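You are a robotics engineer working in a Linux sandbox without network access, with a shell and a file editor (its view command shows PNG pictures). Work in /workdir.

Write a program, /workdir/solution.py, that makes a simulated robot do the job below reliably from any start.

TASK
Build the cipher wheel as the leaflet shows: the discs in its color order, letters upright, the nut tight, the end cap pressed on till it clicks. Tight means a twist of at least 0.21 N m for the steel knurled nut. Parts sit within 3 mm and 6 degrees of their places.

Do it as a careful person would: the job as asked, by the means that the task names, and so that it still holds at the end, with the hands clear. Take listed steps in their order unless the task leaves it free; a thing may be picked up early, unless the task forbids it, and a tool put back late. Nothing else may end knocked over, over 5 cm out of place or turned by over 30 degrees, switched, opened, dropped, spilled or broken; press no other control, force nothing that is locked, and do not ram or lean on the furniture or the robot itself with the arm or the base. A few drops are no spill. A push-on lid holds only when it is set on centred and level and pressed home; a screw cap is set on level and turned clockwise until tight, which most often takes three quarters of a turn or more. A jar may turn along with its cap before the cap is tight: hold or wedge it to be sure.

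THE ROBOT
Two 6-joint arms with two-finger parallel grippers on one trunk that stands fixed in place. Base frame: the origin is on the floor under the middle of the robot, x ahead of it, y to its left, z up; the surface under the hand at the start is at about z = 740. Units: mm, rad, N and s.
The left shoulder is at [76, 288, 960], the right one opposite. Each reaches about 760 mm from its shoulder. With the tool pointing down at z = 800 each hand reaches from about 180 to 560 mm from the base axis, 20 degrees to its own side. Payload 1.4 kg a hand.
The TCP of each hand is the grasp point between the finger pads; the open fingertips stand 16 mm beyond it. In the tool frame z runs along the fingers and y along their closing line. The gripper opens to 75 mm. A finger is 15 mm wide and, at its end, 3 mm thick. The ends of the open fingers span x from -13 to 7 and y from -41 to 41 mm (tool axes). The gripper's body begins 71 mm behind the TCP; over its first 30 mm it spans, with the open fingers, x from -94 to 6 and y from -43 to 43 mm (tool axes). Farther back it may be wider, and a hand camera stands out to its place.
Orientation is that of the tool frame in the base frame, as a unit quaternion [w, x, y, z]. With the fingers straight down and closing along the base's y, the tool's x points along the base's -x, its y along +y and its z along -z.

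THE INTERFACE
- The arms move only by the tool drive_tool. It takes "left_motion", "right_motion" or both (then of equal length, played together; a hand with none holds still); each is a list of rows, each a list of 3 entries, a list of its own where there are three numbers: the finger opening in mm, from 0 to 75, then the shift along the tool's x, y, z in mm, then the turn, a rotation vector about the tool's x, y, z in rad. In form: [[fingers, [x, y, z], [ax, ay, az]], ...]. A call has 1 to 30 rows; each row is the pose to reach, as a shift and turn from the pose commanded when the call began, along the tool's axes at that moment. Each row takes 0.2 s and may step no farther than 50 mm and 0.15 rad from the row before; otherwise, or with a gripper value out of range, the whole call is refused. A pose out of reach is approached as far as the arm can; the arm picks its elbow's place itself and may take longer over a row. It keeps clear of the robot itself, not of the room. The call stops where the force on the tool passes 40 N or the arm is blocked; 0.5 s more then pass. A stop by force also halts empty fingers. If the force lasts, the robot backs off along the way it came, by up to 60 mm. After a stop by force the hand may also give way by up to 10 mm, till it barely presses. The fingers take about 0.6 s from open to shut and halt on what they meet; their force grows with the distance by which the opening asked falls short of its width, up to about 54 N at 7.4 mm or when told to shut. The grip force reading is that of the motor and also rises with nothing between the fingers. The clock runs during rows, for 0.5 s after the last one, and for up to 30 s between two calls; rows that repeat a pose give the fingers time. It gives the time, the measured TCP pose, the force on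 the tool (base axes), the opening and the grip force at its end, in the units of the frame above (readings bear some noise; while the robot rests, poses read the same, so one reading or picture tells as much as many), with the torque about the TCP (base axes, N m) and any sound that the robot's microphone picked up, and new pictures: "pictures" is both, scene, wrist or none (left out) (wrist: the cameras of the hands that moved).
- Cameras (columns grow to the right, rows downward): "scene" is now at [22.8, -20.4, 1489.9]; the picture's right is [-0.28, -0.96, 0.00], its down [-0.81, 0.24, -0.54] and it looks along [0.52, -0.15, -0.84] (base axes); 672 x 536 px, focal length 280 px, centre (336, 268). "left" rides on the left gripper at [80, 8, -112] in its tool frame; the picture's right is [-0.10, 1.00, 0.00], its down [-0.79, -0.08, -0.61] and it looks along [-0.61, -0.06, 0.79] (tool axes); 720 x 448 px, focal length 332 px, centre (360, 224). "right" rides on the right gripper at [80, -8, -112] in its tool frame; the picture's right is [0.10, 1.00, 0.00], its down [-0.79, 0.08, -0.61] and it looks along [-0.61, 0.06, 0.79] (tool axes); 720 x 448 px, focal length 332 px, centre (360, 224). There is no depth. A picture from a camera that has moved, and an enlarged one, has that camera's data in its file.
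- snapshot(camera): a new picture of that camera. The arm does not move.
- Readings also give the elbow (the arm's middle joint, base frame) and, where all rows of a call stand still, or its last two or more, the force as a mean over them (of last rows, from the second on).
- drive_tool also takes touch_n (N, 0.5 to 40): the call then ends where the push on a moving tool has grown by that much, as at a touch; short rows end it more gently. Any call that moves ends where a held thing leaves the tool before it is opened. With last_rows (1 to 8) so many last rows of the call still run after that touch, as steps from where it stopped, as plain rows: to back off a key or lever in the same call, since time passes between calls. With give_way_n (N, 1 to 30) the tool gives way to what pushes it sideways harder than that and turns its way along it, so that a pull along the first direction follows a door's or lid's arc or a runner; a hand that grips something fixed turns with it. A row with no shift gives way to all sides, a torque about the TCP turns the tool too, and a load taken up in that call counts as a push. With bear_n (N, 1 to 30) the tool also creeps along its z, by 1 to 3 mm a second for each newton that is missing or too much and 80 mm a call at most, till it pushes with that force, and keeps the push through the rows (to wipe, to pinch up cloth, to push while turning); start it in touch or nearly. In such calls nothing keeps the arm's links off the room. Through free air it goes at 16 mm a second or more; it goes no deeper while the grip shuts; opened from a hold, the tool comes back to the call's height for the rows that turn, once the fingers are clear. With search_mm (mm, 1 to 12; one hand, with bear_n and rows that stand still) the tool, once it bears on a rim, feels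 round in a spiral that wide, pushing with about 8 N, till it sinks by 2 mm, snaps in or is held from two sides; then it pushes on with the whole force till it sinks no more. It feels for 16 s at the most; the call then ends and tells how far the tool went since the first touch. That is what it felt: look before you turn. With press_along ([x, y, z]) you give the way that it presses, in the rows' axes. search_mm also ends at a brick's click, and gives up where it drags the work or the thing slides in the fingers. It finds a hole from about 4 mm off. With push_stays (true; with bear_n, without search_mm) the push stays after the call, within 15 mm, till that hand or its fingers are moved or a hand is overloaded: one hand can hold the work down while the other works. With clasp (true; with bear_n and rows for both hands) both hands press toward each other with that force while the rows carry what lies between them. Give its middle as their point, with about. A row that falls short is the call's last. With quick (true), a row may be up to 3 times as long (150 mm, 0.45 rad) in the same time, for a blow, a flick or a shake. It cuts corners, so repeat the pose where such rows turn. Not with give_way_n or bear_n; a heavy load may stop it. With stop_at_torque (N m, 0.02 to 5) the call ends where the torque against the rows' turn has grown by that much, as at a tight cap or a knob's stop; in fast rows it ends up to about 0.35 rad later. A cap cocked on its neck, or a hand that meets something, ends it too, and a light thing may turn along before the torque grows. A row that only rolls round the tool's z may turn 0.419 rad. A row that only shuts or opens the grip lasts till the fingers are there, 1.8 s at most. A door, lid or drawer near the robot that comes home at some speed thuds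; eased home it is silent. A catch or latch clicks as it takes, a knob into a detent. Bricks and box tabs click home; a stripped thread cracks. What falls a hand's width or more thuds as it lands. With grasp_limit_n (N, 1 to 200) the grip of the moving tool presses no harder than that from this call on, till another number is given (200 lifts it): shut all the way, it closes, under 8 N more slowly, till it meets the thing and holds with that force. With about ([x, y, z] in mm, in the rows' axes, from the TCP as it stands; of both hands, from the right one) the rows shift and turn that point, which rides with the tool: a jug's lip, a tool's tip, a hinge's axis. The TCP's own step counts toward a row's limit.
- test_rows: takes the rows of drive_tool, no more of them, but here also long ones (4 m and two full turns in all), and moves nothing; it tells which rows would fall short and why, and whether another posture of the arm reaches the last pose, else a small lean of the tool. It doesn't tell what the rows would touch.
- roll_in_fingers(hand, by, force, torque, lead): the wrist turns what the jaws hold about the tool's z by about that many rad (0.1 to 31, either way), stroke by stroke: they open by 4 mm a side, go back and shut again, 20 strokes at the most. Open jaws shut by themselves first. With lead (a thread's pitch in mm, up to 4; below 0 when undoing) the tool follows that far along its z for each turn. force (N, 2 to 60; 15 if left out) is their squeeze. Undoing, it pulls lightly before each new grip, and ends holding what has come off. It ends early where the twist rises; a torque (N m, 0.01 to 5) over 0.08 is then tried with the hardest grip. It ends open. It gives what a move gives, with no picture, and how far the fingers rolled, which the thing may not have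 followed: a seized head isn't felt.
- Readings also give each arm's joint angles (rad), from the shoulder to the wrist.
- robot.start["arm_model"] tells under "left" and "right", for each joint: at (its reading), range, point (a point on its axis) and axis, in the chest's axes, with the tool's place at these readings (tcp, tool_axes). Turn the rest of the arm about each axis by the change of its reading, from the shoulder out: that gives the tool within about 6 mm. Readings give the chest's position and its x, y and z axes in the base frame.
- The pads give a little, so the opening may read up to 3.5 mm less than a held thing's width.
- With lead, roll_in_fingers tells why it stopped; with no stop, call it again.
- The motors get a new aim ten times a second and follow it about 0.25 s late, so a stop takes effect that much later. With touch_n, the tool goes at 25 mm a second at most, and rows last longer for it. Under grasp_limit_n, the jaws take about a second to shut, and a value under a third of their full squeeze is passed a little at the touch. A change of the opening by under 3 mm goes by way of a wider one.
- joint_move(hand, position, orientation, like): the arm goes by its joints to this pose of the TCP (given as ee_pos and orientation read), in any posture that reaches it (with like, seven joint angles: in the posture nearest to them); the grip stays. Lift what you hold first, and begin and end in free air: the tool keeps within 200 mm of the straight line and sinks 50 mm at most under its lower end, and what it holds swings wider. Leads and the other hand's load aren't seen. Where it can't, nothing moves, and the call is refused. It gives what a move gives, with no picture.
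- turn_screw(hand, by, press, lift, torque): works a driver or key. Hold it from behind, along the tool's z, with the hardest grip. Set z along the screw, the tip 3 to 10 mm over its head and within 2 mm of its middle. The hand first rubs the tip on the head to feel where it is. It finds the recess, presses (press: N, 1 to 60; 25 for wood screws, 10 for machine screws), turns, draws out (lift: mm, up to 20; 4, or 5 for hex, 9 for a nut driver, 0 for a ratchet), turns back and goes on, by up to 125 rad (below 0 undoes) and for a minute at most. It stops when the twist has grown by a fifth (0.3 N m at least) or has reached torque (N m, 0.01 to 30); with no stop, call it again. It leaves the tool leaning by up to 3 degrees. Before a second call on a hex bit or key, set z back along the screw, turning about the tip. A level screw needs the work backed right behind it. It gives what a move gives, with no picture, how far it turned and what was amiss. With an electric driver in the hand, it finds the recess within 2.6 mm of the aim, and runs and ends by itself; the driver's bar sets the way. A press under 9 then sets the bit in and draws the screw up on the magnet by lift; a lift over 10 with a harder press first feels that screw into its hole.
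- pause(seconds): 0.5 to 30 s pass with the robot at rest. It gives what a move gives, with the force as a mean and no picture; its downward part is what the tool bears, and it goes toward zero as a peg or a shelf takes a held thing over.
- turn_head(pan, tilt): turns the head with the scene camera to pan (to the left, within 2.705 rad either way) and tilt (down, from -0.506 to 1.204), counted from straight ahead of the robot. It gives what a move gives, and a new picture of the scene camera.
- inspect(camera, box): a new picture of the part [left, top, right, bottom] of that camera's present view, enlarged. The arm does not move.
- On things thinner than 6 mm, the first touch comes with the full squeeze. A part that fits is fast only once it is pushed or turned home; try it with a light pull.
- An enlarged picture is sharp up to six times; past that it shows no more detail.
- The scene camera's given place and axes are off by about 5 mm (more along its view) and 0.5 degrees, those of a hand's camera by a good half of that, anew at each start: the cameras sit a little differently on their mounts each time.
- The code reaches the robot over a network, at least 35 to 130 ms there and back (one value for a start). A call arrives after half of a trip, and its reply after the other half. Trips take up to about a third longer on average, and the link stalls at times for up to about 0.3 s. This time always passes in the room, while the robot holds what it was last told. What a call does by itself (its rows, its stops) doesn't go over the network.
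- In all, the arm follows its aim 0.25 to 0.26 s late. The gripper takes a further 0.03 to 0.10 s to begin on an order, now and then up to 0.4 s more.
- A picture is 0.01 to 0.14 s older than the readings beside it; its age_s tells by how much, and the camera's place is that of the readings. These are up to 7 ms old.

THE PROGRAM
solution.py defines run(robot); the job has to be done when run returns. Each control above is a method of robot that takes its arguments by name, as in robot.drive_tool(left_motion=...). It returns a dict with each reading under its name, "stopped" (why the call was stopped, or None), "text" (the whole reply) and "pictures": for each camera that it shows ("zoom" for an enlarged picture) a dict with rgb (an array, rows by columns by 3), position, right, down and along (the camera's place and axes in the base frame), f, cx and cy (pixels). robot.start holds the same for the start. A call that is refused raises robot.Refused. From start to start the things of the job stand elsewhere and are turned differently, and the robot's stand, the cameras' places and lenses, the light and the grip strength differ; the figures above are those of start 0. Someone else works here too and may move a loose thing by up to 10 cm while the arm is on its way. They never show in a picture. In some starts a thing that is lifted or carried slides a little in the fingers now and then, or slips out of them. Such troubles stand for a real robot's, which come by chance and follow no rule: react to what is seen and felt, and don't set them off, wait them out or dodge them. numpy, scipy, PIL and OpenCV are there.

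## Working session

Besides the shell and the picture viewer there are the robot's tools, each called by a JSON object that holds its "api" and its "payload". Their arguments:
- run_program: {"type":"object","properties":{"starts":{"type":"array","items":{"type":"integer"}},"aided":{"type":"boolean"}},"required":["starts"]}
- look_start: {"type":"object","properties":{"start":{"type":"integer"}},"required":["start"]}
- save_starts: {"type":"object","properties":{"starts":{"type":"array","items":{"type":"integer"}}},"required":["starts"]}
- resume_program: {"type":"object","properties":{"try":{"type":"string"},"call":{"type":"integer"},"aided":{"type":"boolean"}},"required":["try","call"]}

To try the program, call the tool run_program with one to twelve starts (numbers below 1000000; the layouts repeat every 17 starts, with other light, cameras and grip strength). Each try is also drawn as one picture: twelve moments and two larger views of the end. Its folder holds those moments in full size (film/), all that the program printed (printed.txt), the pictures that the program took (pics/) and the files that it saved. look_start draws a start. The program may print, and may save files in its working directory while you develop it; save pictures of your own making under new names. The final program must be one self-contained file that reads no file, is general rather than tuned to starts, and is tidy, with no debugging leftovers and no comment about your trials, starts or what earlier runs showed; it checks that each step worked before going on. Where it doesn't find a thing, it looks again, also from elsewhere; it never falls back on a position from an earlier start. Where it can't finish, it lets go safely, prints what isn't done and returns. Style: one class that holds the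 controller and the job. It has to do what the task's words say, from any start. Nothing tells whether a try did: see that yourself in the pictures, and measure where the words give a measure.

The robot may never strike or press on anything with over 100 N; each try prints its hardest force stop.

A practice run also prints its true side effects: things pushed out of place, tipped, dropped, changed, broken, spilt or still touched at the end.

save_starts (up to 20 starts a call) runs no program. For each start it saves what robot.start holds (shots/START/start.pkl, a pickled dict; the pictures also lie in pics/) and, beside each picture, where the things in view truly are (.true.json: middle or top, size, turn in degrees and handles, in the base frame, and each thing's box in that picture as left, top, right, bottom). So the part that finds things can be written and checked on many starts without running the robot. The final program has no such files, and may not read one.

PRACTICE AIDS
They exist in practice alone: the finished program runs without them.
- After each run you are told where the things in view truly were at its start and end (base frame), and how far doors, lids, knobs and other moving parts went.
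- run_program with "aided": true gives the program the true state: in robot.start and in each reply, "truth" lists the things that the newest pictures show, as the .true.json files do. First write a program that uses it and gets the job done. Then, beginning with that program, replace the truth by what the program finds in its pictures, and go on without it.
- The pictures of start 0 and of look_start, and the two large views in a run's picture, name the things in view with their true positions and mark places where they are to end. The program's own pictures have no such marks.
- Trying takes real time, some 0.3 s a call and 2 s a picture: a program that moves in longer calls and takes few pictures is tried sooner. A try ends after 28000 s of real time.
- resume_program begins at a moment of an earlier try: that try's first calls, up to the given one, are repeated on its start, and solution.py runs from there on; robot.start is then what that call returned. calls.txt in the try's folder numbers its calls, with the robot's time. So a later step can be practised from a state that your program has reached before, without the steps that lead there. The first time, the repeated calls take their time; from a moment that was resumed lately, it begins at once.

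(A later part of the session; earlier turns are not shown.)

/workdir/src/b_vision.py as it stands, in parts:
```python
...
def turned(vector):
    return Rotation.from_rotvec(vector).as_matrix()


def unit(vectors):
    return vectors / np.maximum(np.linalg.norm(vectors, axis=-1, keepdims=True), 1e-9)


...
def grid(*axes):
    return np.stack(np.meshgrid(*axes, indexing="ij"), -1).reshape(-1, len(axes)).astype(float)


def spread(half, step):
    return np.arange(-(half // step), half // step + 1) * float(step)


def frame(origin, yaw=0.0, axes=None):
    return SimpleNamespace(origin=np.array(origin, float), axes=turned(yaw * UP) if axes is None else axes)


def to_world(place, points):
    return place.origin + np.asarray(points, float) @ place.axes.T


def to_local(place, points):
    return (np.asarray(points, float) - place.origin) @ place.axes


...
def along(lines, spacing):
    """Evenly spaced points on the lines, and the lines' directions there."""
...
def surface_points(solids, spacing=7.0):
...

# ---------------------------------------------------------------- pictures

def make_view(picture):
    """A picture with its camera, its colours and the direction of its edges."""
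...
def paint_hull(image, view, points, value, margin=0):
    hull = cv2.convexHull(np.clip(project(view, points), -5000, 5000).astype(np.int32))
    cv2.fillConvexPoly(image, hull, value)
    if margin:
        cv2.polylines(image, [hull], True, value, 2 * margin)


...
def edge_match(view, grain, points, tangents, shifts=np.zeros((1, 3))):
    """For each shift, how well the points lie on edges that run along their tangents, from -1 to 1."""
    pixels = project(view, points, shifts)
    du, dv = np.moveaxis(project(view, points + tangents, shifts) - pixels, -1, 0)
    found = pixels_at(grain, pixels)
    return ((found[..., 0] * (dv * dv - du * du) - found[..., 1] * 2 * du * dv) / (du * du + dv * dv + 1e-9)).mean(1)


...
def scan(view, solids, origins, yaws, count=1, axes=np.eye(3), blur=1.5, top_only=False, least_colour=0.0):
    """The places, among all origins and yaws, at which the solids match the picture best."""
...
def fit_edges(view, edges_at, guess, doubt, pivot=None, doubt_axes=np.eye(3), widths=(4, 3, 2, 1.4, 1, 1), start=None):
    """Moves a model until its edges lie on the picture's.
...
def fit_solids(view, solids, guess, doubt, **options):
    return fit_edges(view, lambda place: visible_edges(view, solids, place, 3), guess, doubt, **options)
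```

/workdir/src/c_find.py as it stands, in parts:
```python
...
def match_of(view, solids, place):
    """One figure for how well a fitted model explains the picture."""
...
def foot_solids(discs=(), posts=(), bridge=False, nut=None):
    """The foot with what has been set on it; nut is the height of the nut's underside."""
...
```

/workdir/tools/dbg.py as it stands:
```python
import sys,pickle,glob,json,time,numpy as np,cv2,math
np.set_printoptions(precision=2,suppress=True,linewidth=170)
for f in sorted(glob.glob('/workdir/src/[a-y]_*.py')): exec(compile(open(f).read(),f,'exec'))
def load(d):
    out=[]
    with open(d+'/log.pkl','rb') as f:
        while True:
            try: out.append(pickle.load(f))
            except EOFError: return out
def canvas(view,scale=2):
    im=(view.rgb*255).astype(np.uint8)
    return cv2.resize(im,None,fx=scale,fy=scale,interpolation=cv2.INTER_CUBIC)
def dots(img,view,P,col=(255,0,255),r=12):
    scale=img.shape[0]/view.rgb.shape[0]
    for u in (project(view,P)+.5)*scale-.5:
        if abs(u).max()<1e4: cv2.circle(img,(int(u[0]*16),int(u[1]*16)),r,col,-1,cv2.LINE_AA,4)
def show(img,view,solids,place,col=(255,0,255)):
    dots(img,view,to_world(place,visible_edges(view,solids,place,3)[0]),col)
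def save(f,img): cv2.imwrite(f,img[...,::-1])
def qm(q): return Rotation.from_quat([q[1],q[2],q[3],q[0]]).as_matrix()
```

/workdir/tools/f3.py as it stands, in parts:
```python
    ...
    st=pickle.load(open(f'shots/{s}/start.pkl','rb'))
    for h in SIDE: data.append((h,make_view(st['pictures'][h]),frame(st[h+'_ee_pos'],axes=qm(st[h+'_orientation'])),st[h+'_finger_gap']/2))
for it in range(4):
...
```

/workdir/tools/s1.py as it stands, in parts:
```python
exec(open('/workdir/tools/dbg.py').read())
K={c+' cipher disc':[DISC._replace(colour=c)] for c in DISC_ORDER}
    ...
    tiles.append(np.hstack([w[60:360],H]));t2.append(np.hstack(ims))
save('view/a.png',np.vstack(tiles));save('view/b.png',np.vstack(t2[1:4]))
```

View /workdir/view/b.png

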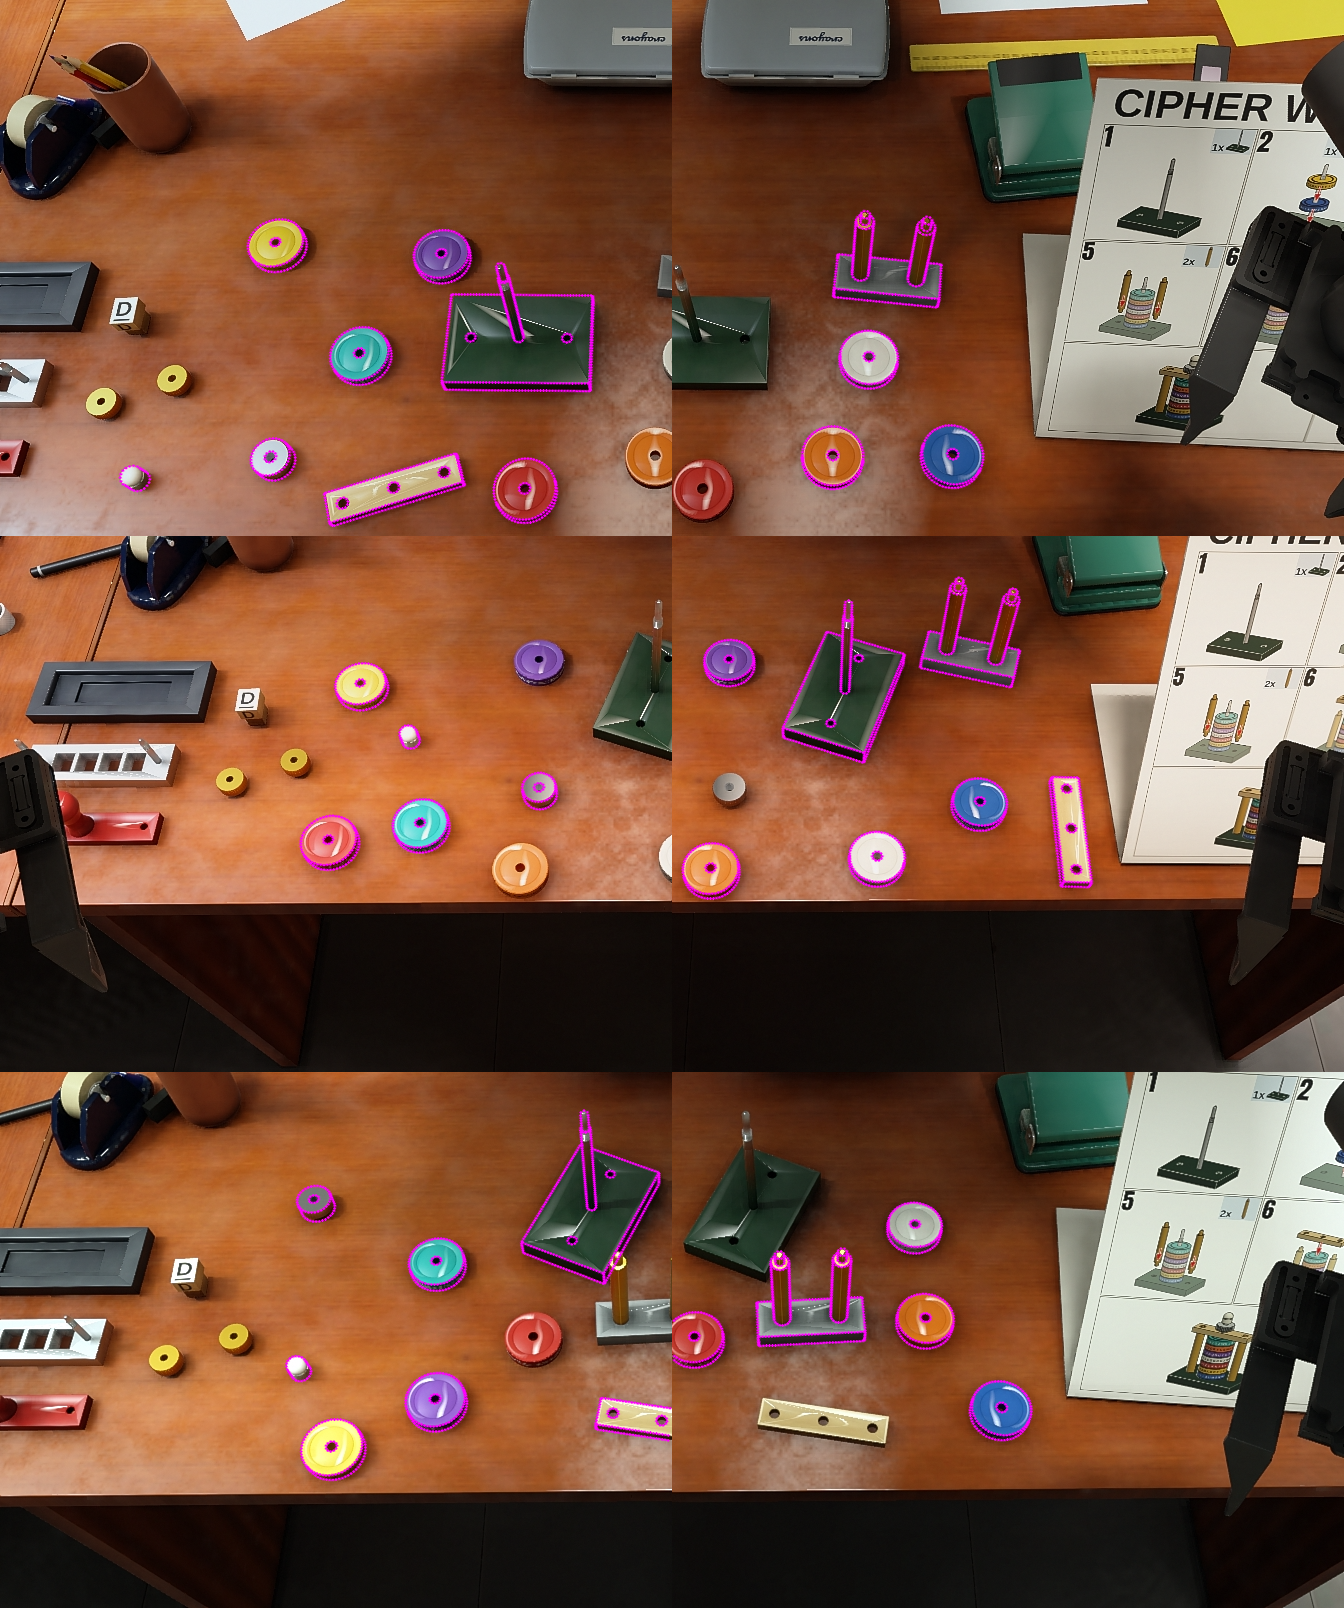

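```bash
cd /workdir && cat >> src/c_find.py <<'E'


def hide_hand(view, tool, half_gap, front_only=False):
    """Marks the pixels that the hand covers; with front_only, those in front of what it holds."""
    pieces = [[(6, 0, 16), (6, 2.5, 16), (6, 8, -14), (6, 0, -14)],
              [(6, 0, -14), (6, 8, -14), (6, 24, -47), (6, 24, -66), (6, 0, -66)]]
    if not front_only:
        pieces[0] += [(-8, 0, 16), (-28, 0, -14)]
        pieces[1] += [(-28, 0, -14), (-70, 0, -66)]
    for sign in (-1, 1):
        for piece in pieces:
            paint_hull(view.clear, view, to_world(tool, np.add(piece, [0, half_gap, 0]) * [1, sign, 1]), 0, 2)
    paint_hull(view.clear, view, to_world(tool, grid([-94, 8], [-60, 60], [-62, -100])), 0)


def fit_fingertips(view, tool, half_gap):
    """Where the picture shows the tool to be, judged by the outline of its fingertips."""
    tip = np.array([(6, 5.6, 0), (6, 2.8, 15.5), (6, 0.3, 15.5), (-8, 0.3, 15.5), (-25, 0.3, -10)]) + [0, half_gap, 0]
    edges = along([tip[i:i + 2] * [1, sign, 1] for i in range(4) for sign in (-1, 1)], 0.8)
    origins = to_world(tool, grid(*[spread(8, 1)] * 3))
    grain = cv2.GaussianBlur(view.grain, (0, 0), 1)
    best = edge_match(view, grain, edges[0] @ tool.axes.T, edges[1] @ tool.axes.T, origins).argmax()
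    return fit_edges(view, lambda place: edges, tool, [3, 3, 3, 0.004, 0.004, 0.004], widths=(2, 1.4, 1, 1),
                     start=frame(origins[best], axes=tool.axes))


def locate(view, solids, guess, reach, rise, lean=2 * DEGREE):
    """Finds a standing thing within reach of its guessed place, and within rise of that height."""
    angular = len(solids[0].size) == 2
    origins = guess.origin + grid(spread(reach, 2.5), spread(reach, 2.5), spread(rise, 4))
    best = None
    for start in scan(view, solids, origins, spread(8, 4) * DEGREE if angular else [0.0], 2, guess.axes, blur=2.5):
        doubt = [reach, reach, rise, lean, lean, 0.1 if angular else 1e-4]
        place = fit_solids(view, solids, guess, doubt, start=start)
        place.match = match_of(view, solids, place)
        if best is None or place.match > best.match:
            best = place
    return best
E
cat > tools/h1.py <<'E'
exec(open('/workdir/tools/dbg.py').read())
E={'right':turned(np.radians([2.1,-.9,-2.])),'left':turned(np.radians([.5,2.2,2.5]))}
def hview(r,h,mount):
    view=make_view(r['pictures'][h]);p=np.array(r[h+'_ee_pos'],float);R=qm(r[h+'_orientation'])
    view.origin=p+E[h]@(view.origin-p-R@mount);view.axes=E[h]@view.axes
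    return view,frame(p,axes=E[h]@R)
L=load('runs/009_start5')
M={}
for h in SIDE:
    v,t=hview(L[0][2],h,np.zeros(3));pl=fit_fingertips(v,t,L[0][2][h+'_finger_gap']/2);M[h]=to_local(t,pl.origin);print(h,M[h],pl.quality)
tiles=[]
for d in sys.argv[1:]:
  for n,tag,r,_ in load(d):
    for h in SIDE:
        if h not in r.get('pictures',{}) or h+'_ee_pos' not in r: continue
        T=r['truth'];F=[t for t in T if 'foot' in t['name']]
        p=np.array(r[h+'_ee_pos'])
        if not F or np.linalg.norm(p[:2]-F[0]['centre'][:2])>60: continue
        F=F[0];gap=r[h+'_finger_gap']
        view,tool=hview(r,h,M[h])
        on=[t for t in T if np.linalg.norm(np.subtract(t['centre'],F['centre'])[:2])<55 and t is not F]
        held=None
        for key,w,sol in (('disc',46.9,[DISC]),('post',12.8,list(POST)),('bridge',23,[BRIDGE]),('knurled',28,[NUT]),('cap',14.4,[CAP])):
            c=[t for t in on if key in t['name']]
            if abs(gap-w)<1 and c: held=min(c,key=lambda t:np.linalg.norm(np.subtract(t['centre'],p)+(key=='post')*37*UP));hs=sol;hk=key
        if held is None: continue
        if hk=='disc': hs=[DISC._replace(colour=held['name'].split()[0])]
        rest=[t for t in on if t is not held]
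        discs=sorted([t for t in rest if 'disc' in t['name']],key=lambda t:t['centre'][2])
        nd=round((discs[-1]['centre'][2]-751)/12) if discs else 0
        if hk!='disc': nd=7
        F0=frame([*F['centre'][:2],TABLE],F['yaw']*DEGREE)
        posts=[40*np.sign(to_local(F0,t['centre'])[0]) for t in rest if 'post' in t['name']]
        if hk in('knurled','cap','bridge'): posts=[-40,40]
        fs=foot_solids([discs[-1]['name'].split()[0] if discs else 'teal']*nd,posts,hk in('knurled','cap'),113 if hk=='cap' else None)
        hh=max(s.high for s in hs);drop={'disc':17,'post':96,'bridge':17,'knurled':19,'cap':24}[hk]
        g=frame(to_world(tool,[-2,0,9])*[1,1,0]+(p[2]-drop)*UP,held['yaw']*DEGREE)
        t0=time.time()
        hide_hand(view,tool,gap/2,True)
        o=g.origin+grid(spread(8,1.5),spread(1.5,1.5),spread(9,1.5))@tool.axes.T
        st=scan(view,hs,o,[0],1,g.axes,blur=1.5)[0]
        hp=fit_solids(view,hs,g,[4,.7,4,.02,.04,.02],pivot=tool.origin,doubt_axes=tool.axes,start=st,widths=(3,2,1.4,1,1))
        hm=match_of(view,hs,hp)
        img=canvas(view,2);show(img,view,hs,hp,(0,255,0))
        hide_hand(view,tool,gap/2)
        for s in hs: paint_hull(view.clear,view,to_world(hp,surface_points([s,s._replace(high=s.low+.1)],3)),0,2)
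        fp=locate(view,fs,F0,20,12);show(img,view,fs,fp)
        rel=to_local(fp,hp.origin)@F0.axes.T;tr=np.subtract(held['centre'],F0.origin)-hh/2*UP
        mid=to_local(fp,to_world(hp,hh/2*UP))@F0.axes.T-hh/2*UP
        rad=unit(-tool.axes[:,0]*[1,1,0]);e=mid-tr
        print(n,h[0],held['name'][:6],nd,'z %.0f'%tr[2],'err rad,lat,z',np.array([e@rad,e@np.cross(UP,rad),e[2]]),'match %.2f %.2f'%(hm,fp.match),'foot up',np.degrees(fp.axes[:2,2]),'sd',np.degrees(fp.doubt[3:5]),'held up',np.degrees((fp.axes.T@hp.axes[:,2]@F0.axes.T)[:2]),held['tilt'],'in hand',to_local(tool,hp.origin),'%.1fs'%(time.time()-t0))
        cv2.putText(img,str(n),(480,30),0,1,(255,255,0),2);tiles.append(img[:520,460:980])
k=np.linspace(0,len(tiles)-1,9).astype(int)
save('view/a.png',np.vstack([np.hstack([tiles[j] for j in k[i*3:i*3+3]]) for i in range(3)]))
E
python tools/h1.py runs/008_start5 runs/009_start5 | cut -c1-190
```

```text
left [ 2.52 -2.41 -2.27] 0.8644587993621826
right [ 4.5   1.13 -0.08] 0.7464030385017395
50 l red ci 0 z 124 err rad,lat,z [-0.16 -0.28 -0.18] match 0.53 0.67 foot up [ 0.11 -0.32] sd [0.24 0.23] held up [ 0.43 -0.72] 0 in hand [-2.99  0.76 21.38] 0.4s
51 l red ci 0 z 74 err rad,lat,z [0.9  0.07 0.44] match 0.50 0.66 foot up [-0.95  0.72] sd [0.17 0.16] held up [ 1.96 -1.98] 0 in hand [-2.89  0.42 20.7 ] 0.4s
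79 l purple 2 z 123 err rad,lat,z [ 0.14 -0.46 -0.25] match 0.66 0.71 foot up [ 0.04 -0.31] sd [0.18 0.18] held up [ 0.18 -1.26] 1 in hand [-0.2   1.09 21.97] 0.3s
80 l purple 2 z 73 err rad,lat,z [ 1.71 -0.82  0.05] match 0.55 0.70 foot up [-0.8   0.41] sd [0.15 0.15] held up [ 0.77 -1.5 ] 1 in hand [-0.71  0.69 22.86] 0.4s
115 l teal c 4 z 123 err rad,lat,z [ 0.01 -0.48  0.39] match 0.63 0.65 foot up [ 0.08 -0.3 ] sd [0.15 0.14] held up [ 0.61 -0.88] 0 in hand [ 0.65  0.8  22.46] 0.3s
116 l teal c 4 z 88 err rad,lat,z [-0.19  0.13  0.06] match 0.54 0.61 foot up [ 0.09 -0.32] sd [0.11 0.11] held up [ 0.78 -0.83] 1 in hand [ 0.88  0.85 22.51] 0.4s
39 l yellow 0 z 123 err rad,lat,z [-0.74 -0.28  0.66] match 0.64 0.68 foot up [-0.01 -0.4 ] sd [0.25 0.24] held up [ 0.01 -1.44] 1 in hand [ 0.29  1.27 21.66] 0.3s
40 l yellow 0 z 70 err rad,lat,z [-0.54 -0.56  0.36] match 0.57 0.66 foot up [-0.03 -0.57] sd [0.13 0.13] held up [ 0.38 -1.02] 1 in hand [ 0.7   1.19 21.64] 0.3s
52 l red ci 1 z 122 err rad,lat,z [ 0.16 -0.63 -0.43] match 0.57 0.69 foot up [ 0.11 -0.58] sd [0.2  0.19] held up [ 0.51 -0.53] 1 in hand [ 0.05  0.99 20.99] 0.3s
53 l red ci 1 z 70 err rad,lat,z [ 0.17 -0.07 -0.23] match 0.50 0.68 foot up [ 0.02 -0.48] sd [0.13 0.13] held up [ 0.59 -0.96] 1 in hand [-0.04  0.55 21.26] 0.4s
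65 l white  2 z 123 err rad,lat,z [ 0.06 -0.4   0.85] match 0.62 0.66 foot up [ 0.03 -0.56] sd [0.19 0.19] held up [ 0.17 -0.15] 0 in hand [-0.27  1.02 19.72] 0.3s
66 l white  2 z 70 err rad,lat,z [-0.65 -0.66  0.46] match 0.53 0.64 foot up [ 0.11 -0.55] sd [0.13 0.13] held up [ 0.11 -0.44] 0 in hand [-0.41  0.95 19.89] 0.4s
78 l purple 3 z 124 err rad,lat,z [ 0.22 -0.38 -0.22] match 0.67 0.69 foot up [ 0.02 -0.5 ] sd [0.15 0.15] held up [ 0.18 -1.29] 1 in hand [-0.16  1.19 21.31] 0.4s
79 l purple 3 z 68 err rad,lat,z [ 0.17  0.03 -0.04] match 0.55 0.58 foot up [ 0.01 -0.46] sd [0.11 0.11] held up [-0.15 -1.47] 1 in hand [-0.78  0.95 21.97] 0.3s
108 l teal c 5 z 123 err rad,lat,z [-0.4  -1.15  0.19] match 0.63 0.63 foot up [ 0.22 -0.49] sd [0.13 0.14] held up [ 0.22 -0.9 ] 1 in hand [-0.33  0.93 21.63] 0.3s
109 l teal c 5 z 91 err rad,lat,z [-0.64 -0.09 -0.06] match 0.54 0.42 foot up [ 0.14 -0.62] sd [0.13 0.13] held up [ 0.36 -1.02] 1 in hand [-0.17  0.86 21.71] 0.5s
```

View /workdir/view/a.png

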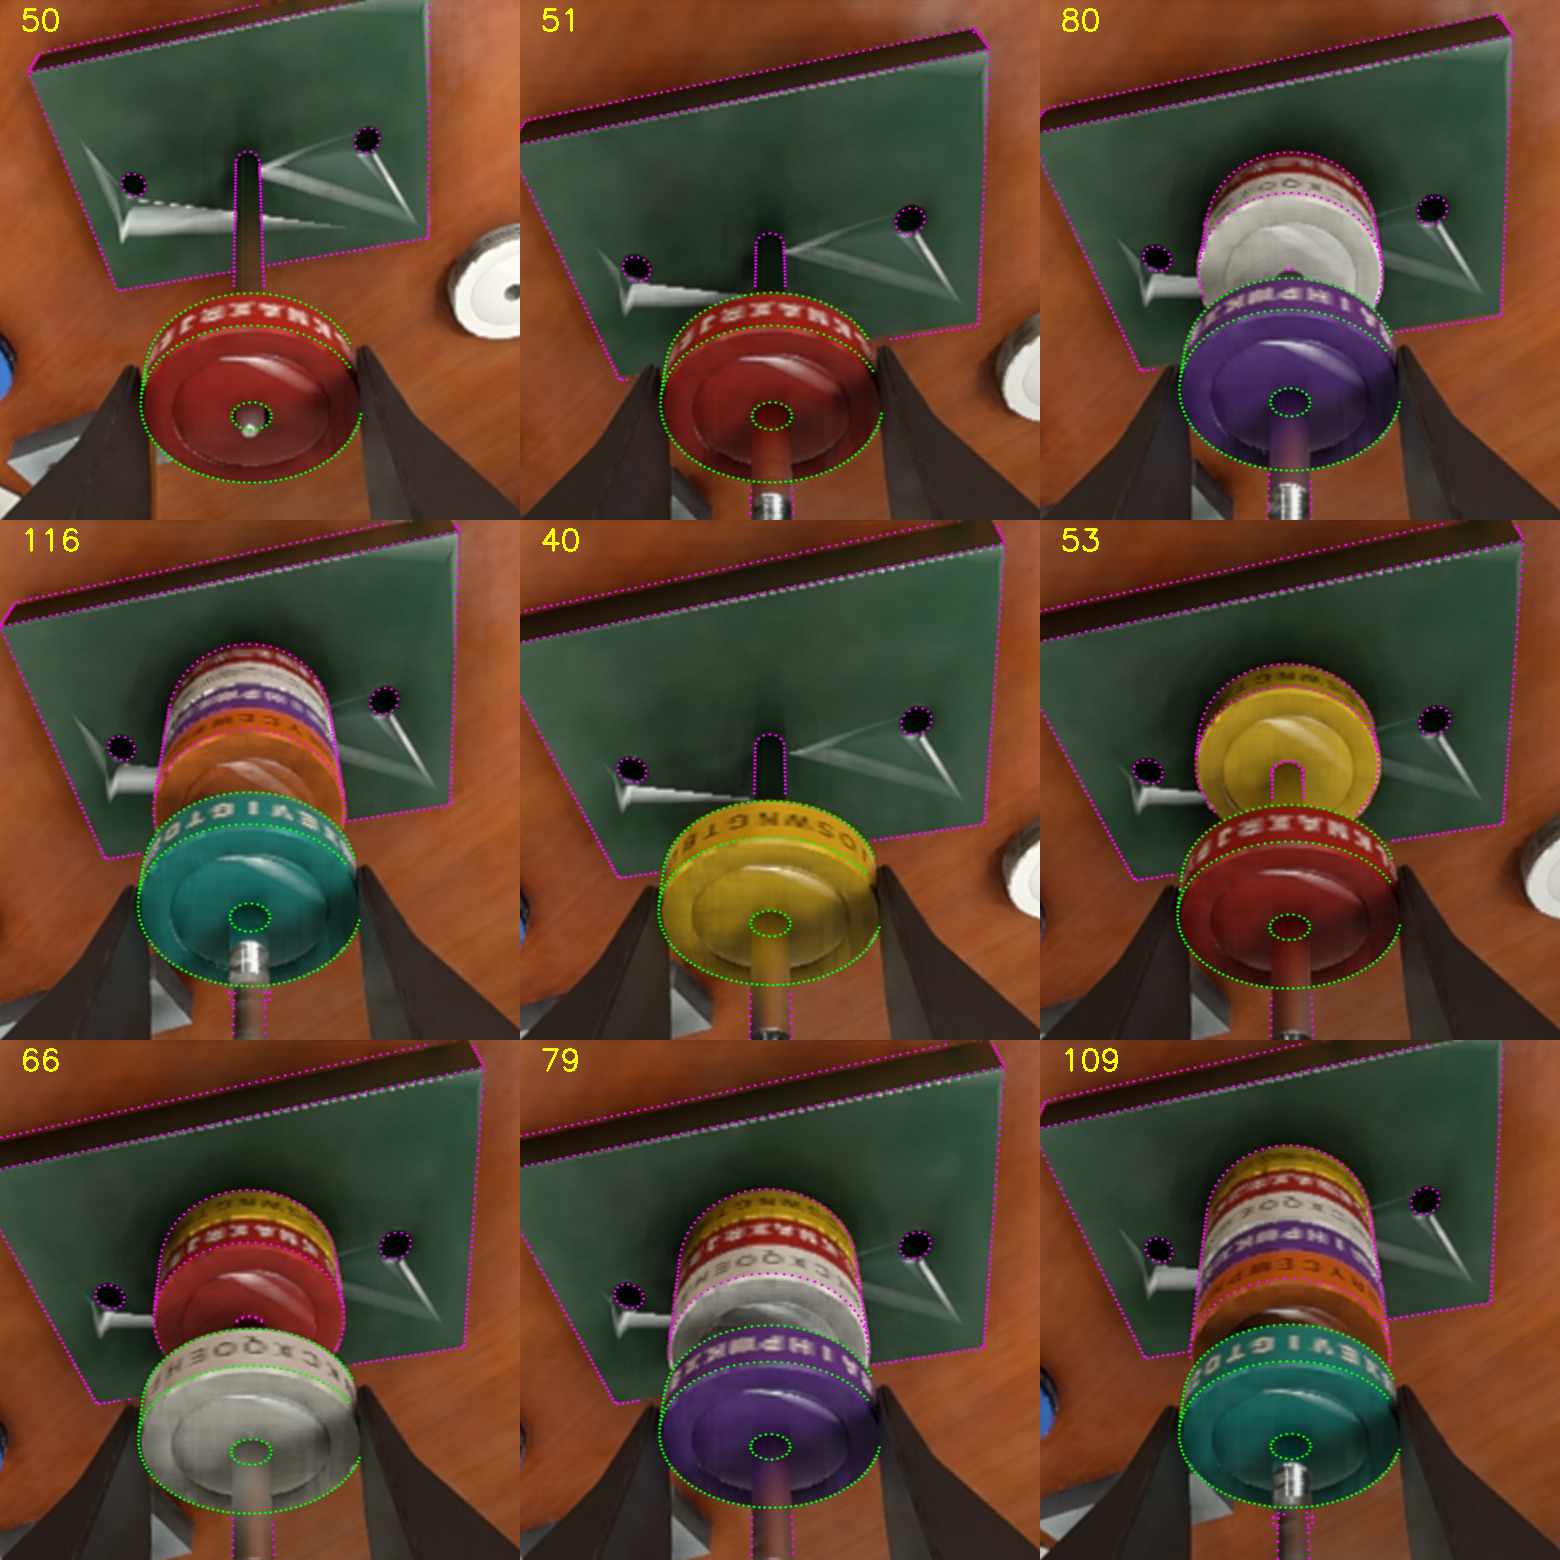

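```bash
cd /workdir && python - <<'E'
s=open('tools/h1.py').read()
s=s.replace("  for n,tag,r,_ in load(d):\n","  for n,tag,r,_ in load(d):\n    if 'left_ee_pos' in r: last=r\n    r={**last,'pictures':{},**r}\n")
s=s.replace("        hh=max(","        if held['centre'][2]<870 and hk=='disc': continue\n        hh=max(")
s=s.replace("rel=to_local","""if fp is None: print(n,'no foot');continue
        rel=to_local""").replace("fp=locate(view,fs,F0,20,12);show(img,view,fs,fp)","fp=locate(view,fs,F0,20,12);fp and show(img,view,fs,fp)")
open('tools/h1.py','w').write(s)
E
python tools/h1.py runs/009_start5 | cut -c1-190 | awk 'NR%2==0'; python tools/h1.py runs/010_start5 runs/011_start5 runs/012_start5 | cut -c1-190
```

```text
right [ 4.5   1.13 -0.08] 0.7464030385017395
50 l red ci 1 z 156 err rad,lat,z [ 0.69 -0.64 -0.63] match 0.62 0.65 foot up [ 0.08 -0.66] sd [0.22 0.21] held up [ 0.37 -0.48] 1 in hand [-0.52  0.7  21.16] 0.3s
76 l purple 3 z 155 err rad,lat,z [ 0.54 -0.43 -0.32] match 0.66 0.63 foot up [-0.09 -0.53] sd [0.16 0.17] held up [ 0.08 -0.68] 1 in hand [-0.89  0.62 21.78] 0.3s
106 l teal c 5 z 155 err rad,lat,z [-0.05 -0.1   0.16] match 0.64 0.58 foot up [ 0.1  -0.62] sd [0.13 0.13] held up [ 0.03 -0.49] 1 in hand [-0.51  0.76 22.31] 0.3s
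left [ 2.52 -2.41 -2.27] 0.8644587993621826
right [ 4.5   1.13 -0.08] 0.7464030385017395
8 r brass  7 z 105 err rad,lat,z [-0.27 -1.15 11.89] match 0.43 0.45 foot up [-0.84 -0.41] sd [0.14 0.19] held up [0.23 1.37] 2 in hand [ 11.64  -1.93 102.35] 0.3s
11 r brass  7 z 24 err rad,lat,z [ 0.18 -0.64 11.81] match 0.42 0.48 foot up [-0.12 -0.5 ] sd [0.11 0.14] held up [-0.42  1.24] 2 in hand [ 11.55  -1.77 103.83] 0.5s
13 r brass  7 z 18 err rad,lat,z [-4.68  1.08 14.91] match 0.42 0.48 foot up [ 0.37 -0.83] sd [0.11 0.14] held up [-1.84  1.61] 2 in hand [ 12.16  -2.01 101.18] 0.6s
15 r brass  7 z 20 err rad,lat,z [-6.42  1.44 16.23] match 0.37 0.48 foot up [ 0.55 -0.9 ] sd [0.12 0.14] held up [-2.4   1.88] 2 in hand [13.04 -3.05 98.75] 0.6s
16 r brass  7 z 20 err rad,lat,z [-6.51  1.57 16.37] match 0.38 0.49 foot up [ 0.45 -0.93] sd [0.12 0.14] held up [-2.35  1.91] 2 in hand [12.95 -2.92 98.54] 0.6s
18 r brass  7 z 8 err rad,lat,z [ 0.51  1.11 14.05] match 0.45 0.48 foot up [-0.82 -0.05] sd [0.12 0.21] held up [-2.23  0.1 ] 2 in hand [  7.2   -1.49 104.32] 0.6s
28 r brass  7 z 108 err rad,lat,z [-0.94 -0.78  2.53] match 0.48 0.49 foot up [-0.62 -0.89] sd [0.21 0.24] held up [ 0.39 -0.68] 2 in hand [ 12.88   2.41 101.17] 0.5s
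31 r brass  7 z 25 err rad,lat,z [-2.66 -1.15  5.47] match 0.52 0.45 foot up [-0.64 -0.48] sd [0.2  0.19] held up [ 0.92 -1.15] 1 in hand [13.46  2.85 99.9 ] 0.5s
33 r brass  7 z 20 err rad,lat,z [-2.53 -0.99  4.72] match 0.54 0.47 foot up [-0.55 -0.52] sd [0.23 0.24] held up [ 0.77 -1.13] 1 in hand [12.94  2.95 99.36] 0.5s
35 r brass  7 z 20 err rad,lat,z [-1.98 -0.78  4.25] match 0.55 0.49 foot up [-0.75 -0.61] sd [0.23 0.23] held up [ 1.02 -0.95] 1 in hand [13.05  2.39 99.55] 0.5s
36 r brass  7 z 20 err rad,lat,z [-2.05 -0.95  4.25] match 0.55 0.49 foot up [-0.78 -0.51] sd [0.23 0.22] held up [ 1.   -1.07] 1 in hand [13.05  2.38 99.5 ] 0.5s
38 r brass  7 z 7 err rad,lat,z [-2.48 -0.72  7.43] match 0.49 0.35 foot up [-0.57 -0.53] sd [0.2  0.23] held up [ 0.28 -1.3 ] 1 in hand [11.89  2.48 97.29] 0.4s
8 l maple  7 z 158 err rad,lat,z [ 0.33  1.18 -1.02] match 0.72 0.51 foot up [0.26 0.34] sd [0.14 0.15] held up [-0.73  0.34] 0 in hand [-2.05  1.39 18.88] 0.4s
10 l maple  7 z 149 err rad,lat,z [ 0.13  0.13 -0.93] match 0.71 0.44 foot up [0.31 0.41] sd [0.14 0.14] held up [-0.79  0.24] 0 in hand [-1.51  1.63 18.81] 0.5s
13 l maple  7 z 146 err rad,lat,z [ 0.35  0.86 -0.63] match 0.69 0.52 foot up [0.27 0.35] sd [0.14 0.14] held up [-0.69  0.17] 0 in hand [-2.06  1.51 18.96] 0.6s
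15 l maple  7 z 149 err rad,lat,z [ 2.92  0.42 -0.57] match 0.70 0.42 foot up [1.19 1.14] sd [0.21 0.2 ] held up [-1.74 -0.46] 0 in hand [-2.02  1.32 18.87] 0.4s
17 l maple  7 z 119 err rad,lat,z [ 0.01  0.12 -0.48] match 0.61 0.43 foot up [0.3  0.31] sd [0.26 0.25] held up [-0.73  0.37] 0 in hand [-1.94  0.84 18.84] 0.4s
18 l maple  7 z 103 err rad,lat,z [ 0.57  0.69 -0.05] match 0.59 0.44 foot up [0.33 0.34] sd [0.27 0.24] held up [-0.56  0.48] 0 in hand [-2.28  1.24 19.08] 0.5s
29 l steel  7 z 151 err rad,lat,z [ 8.29 -0.43 -4.48] match 0.48 0.43 foot up [-1.33  1.2 ] sd [0.09 0.08] held up [ 1.28 -2.46] 3 in hand [-5.5   0.79 23.93] 0.5s
31 l steel  7 z 146 err rad,lat,z [ 2.21 -0.98 -2.07] match 0.48 0.50 foot up [0.26 0.17] sd [0.09 0.08] held up [ 1.5  -2.03] 3 in hand [-3.23  0.13 21.79] 0.5s
33 l steel  7 z 146 err rad,lat,z [ 7.38 -0.52 -3.79] match 0.47 0.43 foot up [-1.33  1.24] sd [0.09 0.08] held up [ 1.98 -2.6 ] 3 in hand [-4.4   0.48 23.11] 0.5s
35 l steel  7 z 120 err rad,lat,z [ 3.67 -0.44 -4.65] match 0.47 0.52 foot up [ 0.18 -0.1 ] sd [0.07 0.07] held up [ 0.46 -0.56] 0 in hand [-5.78  0.25 24.22] 0.6s
7 l steel  7 z 113 err rad,lat,z [ 1.48  0.04 -2.78] match 0.53 0.38 foot up [ 0.65 -0.87] sd [0.07 0.08] held up [1.14 2.47] 0 in hand [ 3.14 -0.51 27.91] 1.0s
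8 l steel  7 z 113 err rad,lat,z [ 2.31  0.93 -3.28] match 0.51 0.38 foot up [ 0.76 -0.9 ] sd [0.07 0.08] held up [1.   1.99] 0 in hand [ 2.29 -0.44 28.24] 0.9s
9 l steel  7 z 113 err rad,lat,z [ 1.38  0.26 -2.89] match 0.52 0.39 foot up [ 0.73 -0.87] sd [0.07 0.08] held up [1.16 2.02] 0 in hand [ 2.75 -0.46 27.92] 0.9s
10 l steel  7 z 113 err rad,lat,z [ 1.68  0.3  -3.08] match 0.52 0.42 foot up [ 0.7  -1.03] sd [0.07 0.08] held up [1.05 1.99] 0 in hand [ 2.36 -0.4  28.26] 0.6s
11 l steel  7 z 113 err rad,lat,z [ 1.74  0.24 -3.51] match 0.52 0.42 foot up [ 0.77 -0.83] sd [0.08 0.08] held up [1.01 1.75] 0 in hand [ 1.92 -0.35 28.14] 0.7s
12 l steel  7 z 113 err rad,lat,z [ 1.76  0.2  -3.94] match 0.55 0.43 foot up [ 0.82 -0.76] sd [0.08 0.08] held up [0.92 1.52] 0 in hand [ 1.88 -0.56 28.39] 0.7s
23 l white  7 z 150 err rad,lat,z [-1.35 -0.64 -0.33] match 0.49 0.47 foot up [ 0.44 -0.62] sd [0.09 0.1 ] held up [-1.2   1.15] 1 in hand [-2.73  0.05 25.23] 0.6s
25 l white  7 z 146 err rad,lat,z [-0.69 -0.1  -0.42] match 0.50 0.47 foot up [ 0.5  -0.53] sd [0.09 0.09] held up [-1.39  0.69] 1 in hand [-2.68  0.69 25.86] 0.5s
27 l white  7 z 145 err rad,lat,z [-1.16 -0.04  0.05] match 0.49 0.47 foot up [ 0.45 -0.55] sd [0.09 0.09] held up [-1.37  0.67] 1 in hand [-2.54  0.7  25.35] 0.5s
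28 l white  7 z 145 err rad,lat,z [-1.02 -0.   -0.15] match 0.50 0.47 foot up [ 0.45 -0.55] sd [0.09 0.09] held up [-1.32  0.66] 1 in hand [-2.62  0.73 25.54] 0.5s
30 l white  7 z 132 err rad,lat,z [-0.74 -0.78 -0.09] match 0.51 0.49 foot up [ 0.28 -0.56] sd [0.08 0.09] held up [-1.21  0.76] 0 in hand [-2.61  0.59 25.34] 0.6s
31 l white  7 z 132 err rad,lat,z [-0.5  -0.71 -0.59] match 0.51 0.48 foot up [ 0.3  -0.61] sd [0.09 0.09] held up [-1.18  0.86] 0 in hand [-3.07  0.57 25.49] 0.8s
32 l white  7 z 131 err rad,lat,z [ 0.   -0.3  -0.43] match 0.51 0.48 foot up [ 0.45 -0.67] sd [0.08 0.08] held up [-1.15  0.86] 0 in hand [-2.8   0.69 25.7 ] 0.6s
33 l white  7 z 131 err rad,lat,z [-0.33 -0.15 -0.04] match 0.51 0.47 foot up [ 0.49 -0.74] sd [0.08 0.08] held up [-1.15  1.01] 0 in hand [-2.25  0.44 25.18] 0.6s
34 l white  7 z 131 err rad,lat,z [-0.26 -0.18 -0.11] match 0.51 0.47 foot up [ 0.58 -0.82] sd [0.08 0.08] held up [-1.19  1.1 ] 0 in hand [-2.4   0.46 25.32] 0.6s
35 l white  7 z 131 err rad,lat,z [-0.17 -0.27 -0.24] match 0.51 0.47 foot up [ 0.83 -0.99] sd [0.08 0.08] held up [-1.45  1.16] 0 in hand [-2.66  0.65 25.2 ] 0.6s
```

View /workdir/view/a.png

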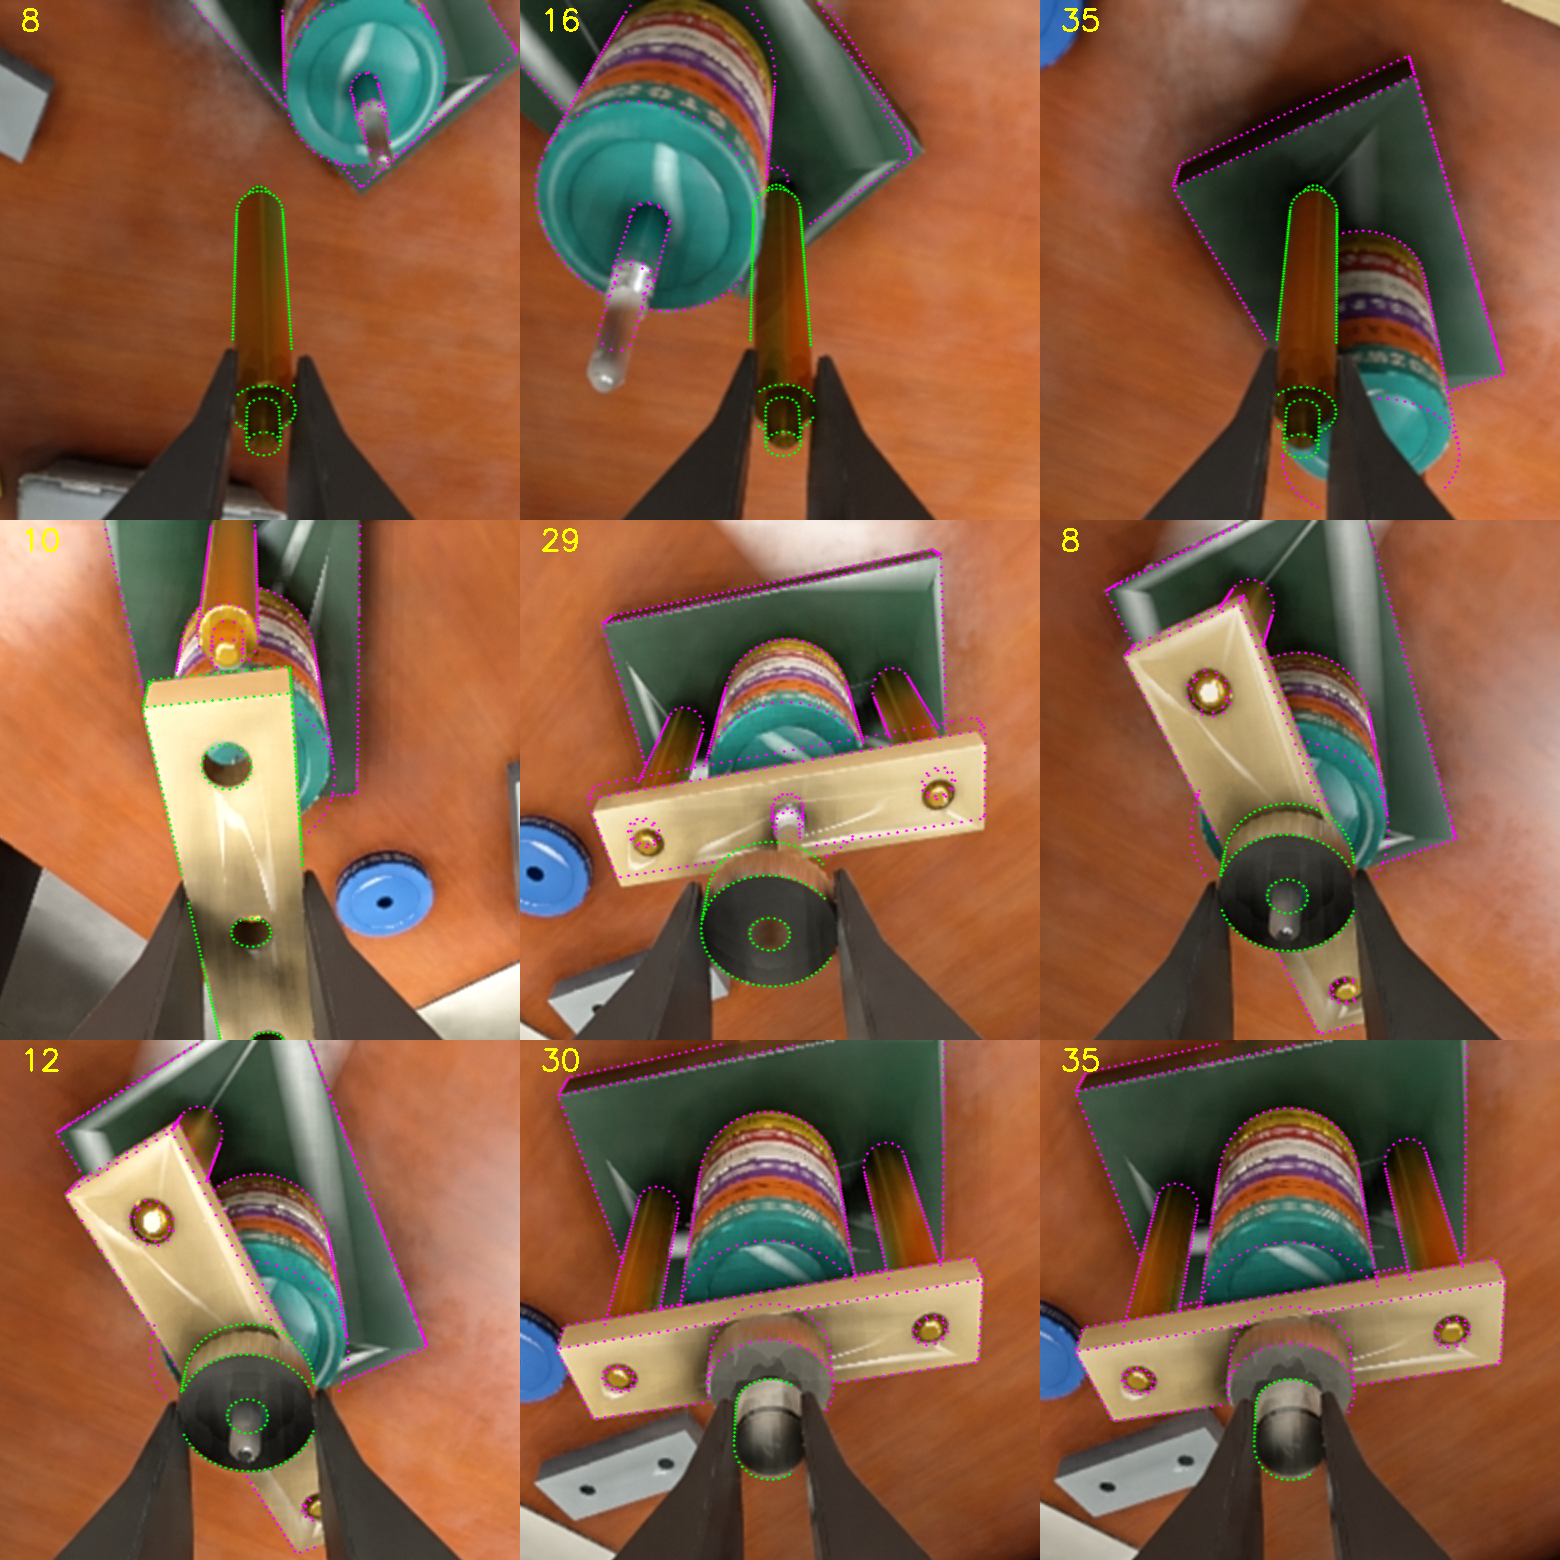

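```bash
cd /workdir && sed -i "s/if hk!='disc': nd=7/if hk!='disc': nd=6/" tools/h1.py && python tools/h1.py runs/010_start5 runs/011_start5 | cut -c1-150 | tail -n +3; ls runs/004_start3/pics | grep png | tr '\n' ' '; python - <<'E'
import cv2,numpy as np
a=cv2.imread('/workdir/runs/010_start5/pics/143_right.png')[10:250,220:420]
b=cv2.imread('/workdir/runs/010_start5/pics/187_zoom.png')
c=cv2.imread('/workdir/runs/011_start5/pics/200_left.png')[0:120,290:410]
a=cv2.resize(a,None,fx=3.5,fy=3.5,interpolation=cv2.INTER_CUBIC)
b=cv2.resize(b[100:436,200:472],None,fx=2.5,fy=2.5,interpolation=cv2.INTER_CUBIC)
cv2.imwrite('/workdir/view/a.png',np.hstack([a,b]))
E
```

```text
8 r brass  6 z 105 err rad,lat,z [-0.97 -0.46  1.3 ] match 0.43 0.48 foot up [ 0.16 -0.42] sd [0.12 0.17] held up [-0.81  1.37] 2 in hand [ 11.64  -1.
11 r brass  6 z 24 err rad,lat,z [ 0.12 -0.53  0.6 ] match 0.42 0.56 foot up [ 0.   -0.47] sd [0.07 0.09] held up [-0.55  1.21] 2 in hand [ 11.55  -1.
13 r brass  6 z 18 err rad,lat,z [-1.91 -1.16  3.5 ] match 0.42 0.55 foot up [-0.46 -0.52] sd [0.06 0.09] held up [-0.83  1.5 ] 2 in hand [ 12.16  -2.
15 r brass  6 z 20 err rad,lat,z [-3.48 -0.85  4.8 ] match 0.37 0.55 foot up [-0.38 -0.58] sd [0.06 0.1 ] held up [-1.24  1.83] 2 in hand [13.04 -3.05
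16 r brass  6 z 20 err rad,lat,z [-3.4  -0.85  4.88] match 0.38 0.56 foot up [-0.35 -0.59] sd [0.06 0.1 ] held up [-1.31  1.83] 2 in hand [12.95 -2.92
18 r brass  6 z 8 err rad,lat,z [1.35 0.31 1.48] match 0.45 0.55 foot up [-0.4  -0.55] sd [0.06 0.08] held up [-2.65  0.62] 2 in hand [  7.2   -1.49 1
28 r brass  6 z 108 err rad,lat,z [-1.82 -1.4   1.56] match 0.48 0.54 foot up [-0.31 -0.48] sd [0.19 0.2 ] held up [ 0.09 -1.09] 2 in hand [ 12.88   2
31 r brass  6 z 25 err rad,lat,z [-2.97 -0.98  4.98] match 0.52 0.53 foot up [-0.24 -0.37] sd [0.17 0.15] held up [ 0.52 -1.25] 1 in hand [13.46  2.85
33 r brass  6 z 20 err rad,lat,z [-2.68 -0.95  4.25] match 0.54 0.52 foot up [-0.3  -0.39] sd [0.18 0.17] held up [ 0.52 -1.26] 1 in hand [12.94  2.95
35 r brass  6 z 20 err rad,lat,z [-2.15 -0.67  3.5 ] match 0.55 0.54 foot up [-0.36 -0.44] sd [0.18 0.16] held up [ 0.64 -1.12] 1 in hand [13.05  2.39
36 r brass  6 z 20 err rad,lat,z [-2.28 -0.7   3.58] match 0.55 0.54 foot up [-0.33 -0.41] sd [0.18 0.16] held up [ 0.54 -1.17] 1 in hand [13.05  2.38
38 r brass  6 z 7 err rad,lat,z [-2.51 -0.59  6.95] match 0.49 0.53 foot up [-0.3  -0.48] sd [0.16 0.16] held up [ 0.01 -1.36] 1 in hand [11.89  2.48 
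8 l maple  6 z 158 err rad,lat,z [ 0.29  1.09 -1.09] match 0.72 0.58 foot up [0.28 0.31] sd [0.13 0.14] held up [-0.75  0.37] 0 in hand [-2.05  1.39 1
10 l maple  6 z 149 err rad,lat,z [ 0.16  0.09 -1.04] match 0.71 0.46 foot up [0.34 0.41] sd [0.13 0.13] held up [-0.82  0.24] 0 in hand [-1.51  1.63 
13 l maple  6 z 146 err rad,lat,z [ 0.44  0.76 -0.73] match 0.69 0.58 foot up [0.33 0.36] sd [0.14 0.14] held up [-0.75  0.16] 0 in hand [-2.06  1.51 
15 l maple  6 z 149 err rad,lat,z [ 0.41  0.87 -1.09] match 0.70 0.47 foot up [0.39 0.38] sd [0.14 0.15] held up [-0.94  0.31] 0 in hand [-2.02  1.32 
17 l maple  6 z 119 err rad,lat,z [ 0.08  0.21 -0.65] match 0.61 0.48 foot up [0.25 0.34] sd [0.23 0.21] held up [-0.69  0.34] 0 in hand [-1.94  0.84 
18 l maple  6 z 103 err rad,lat,z [ 0.93  0.68 -0.26] match 0.59 0.60 foot up [0.45 0.51] sd [0.22 0.2 ] held up [-0.68  0.32] 0 in hand [-2.28  1.24 
29 l steel  6 z 151 err rad,lat,z [ 8.26 -0.49 -4.44] match 0.48 0.45 foot up [-1.3   1.22] sd [0.09 0.08] held up [ 1.26 -2.48] 3 in hand [-5.5   0.7
31 l steel  6 z 146 err rad,lat,z [ 7.18 -0.59 -2.21] match 0.48 0.45 foot up [-1.44  1.34] sd [0.09 0.08] held up [ 3.2 -3.2] 3 in hand [-3.23  0.13 
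33 l steel  6 z 146 err rad,lat,z [ 3.77 -0.9  -3.14] match 0.47 0.45 foot up [0.1  0.42] sd [0.13 0.11] held up [ 0.51 -1.79] 3 in hand [-4.4   0.48 
35 l steel  6 z 120 err rad,lat,z [ 3.69 -0.44 -4.67] match 0.47 0.56 foot up [ 0.17 -0.09] sd [0.07 0.07] held up [ 0.47 -0.56] 0 in hand [-5.78  0.2
000_left.png 000_right.png 000_scene.png 004_left.png 005_zoom.png 010_left.png 011_zoom.png 016_left.png 017_zoom.png 021_left.png 022_zoom.png 023_zoom.png 031_right.png 032_zoom.png 036_right.png 037_zoom.png 038_zoom.png 041_scene.png 042_zoom.png 043_zoom.png 044_zoom.png 
```

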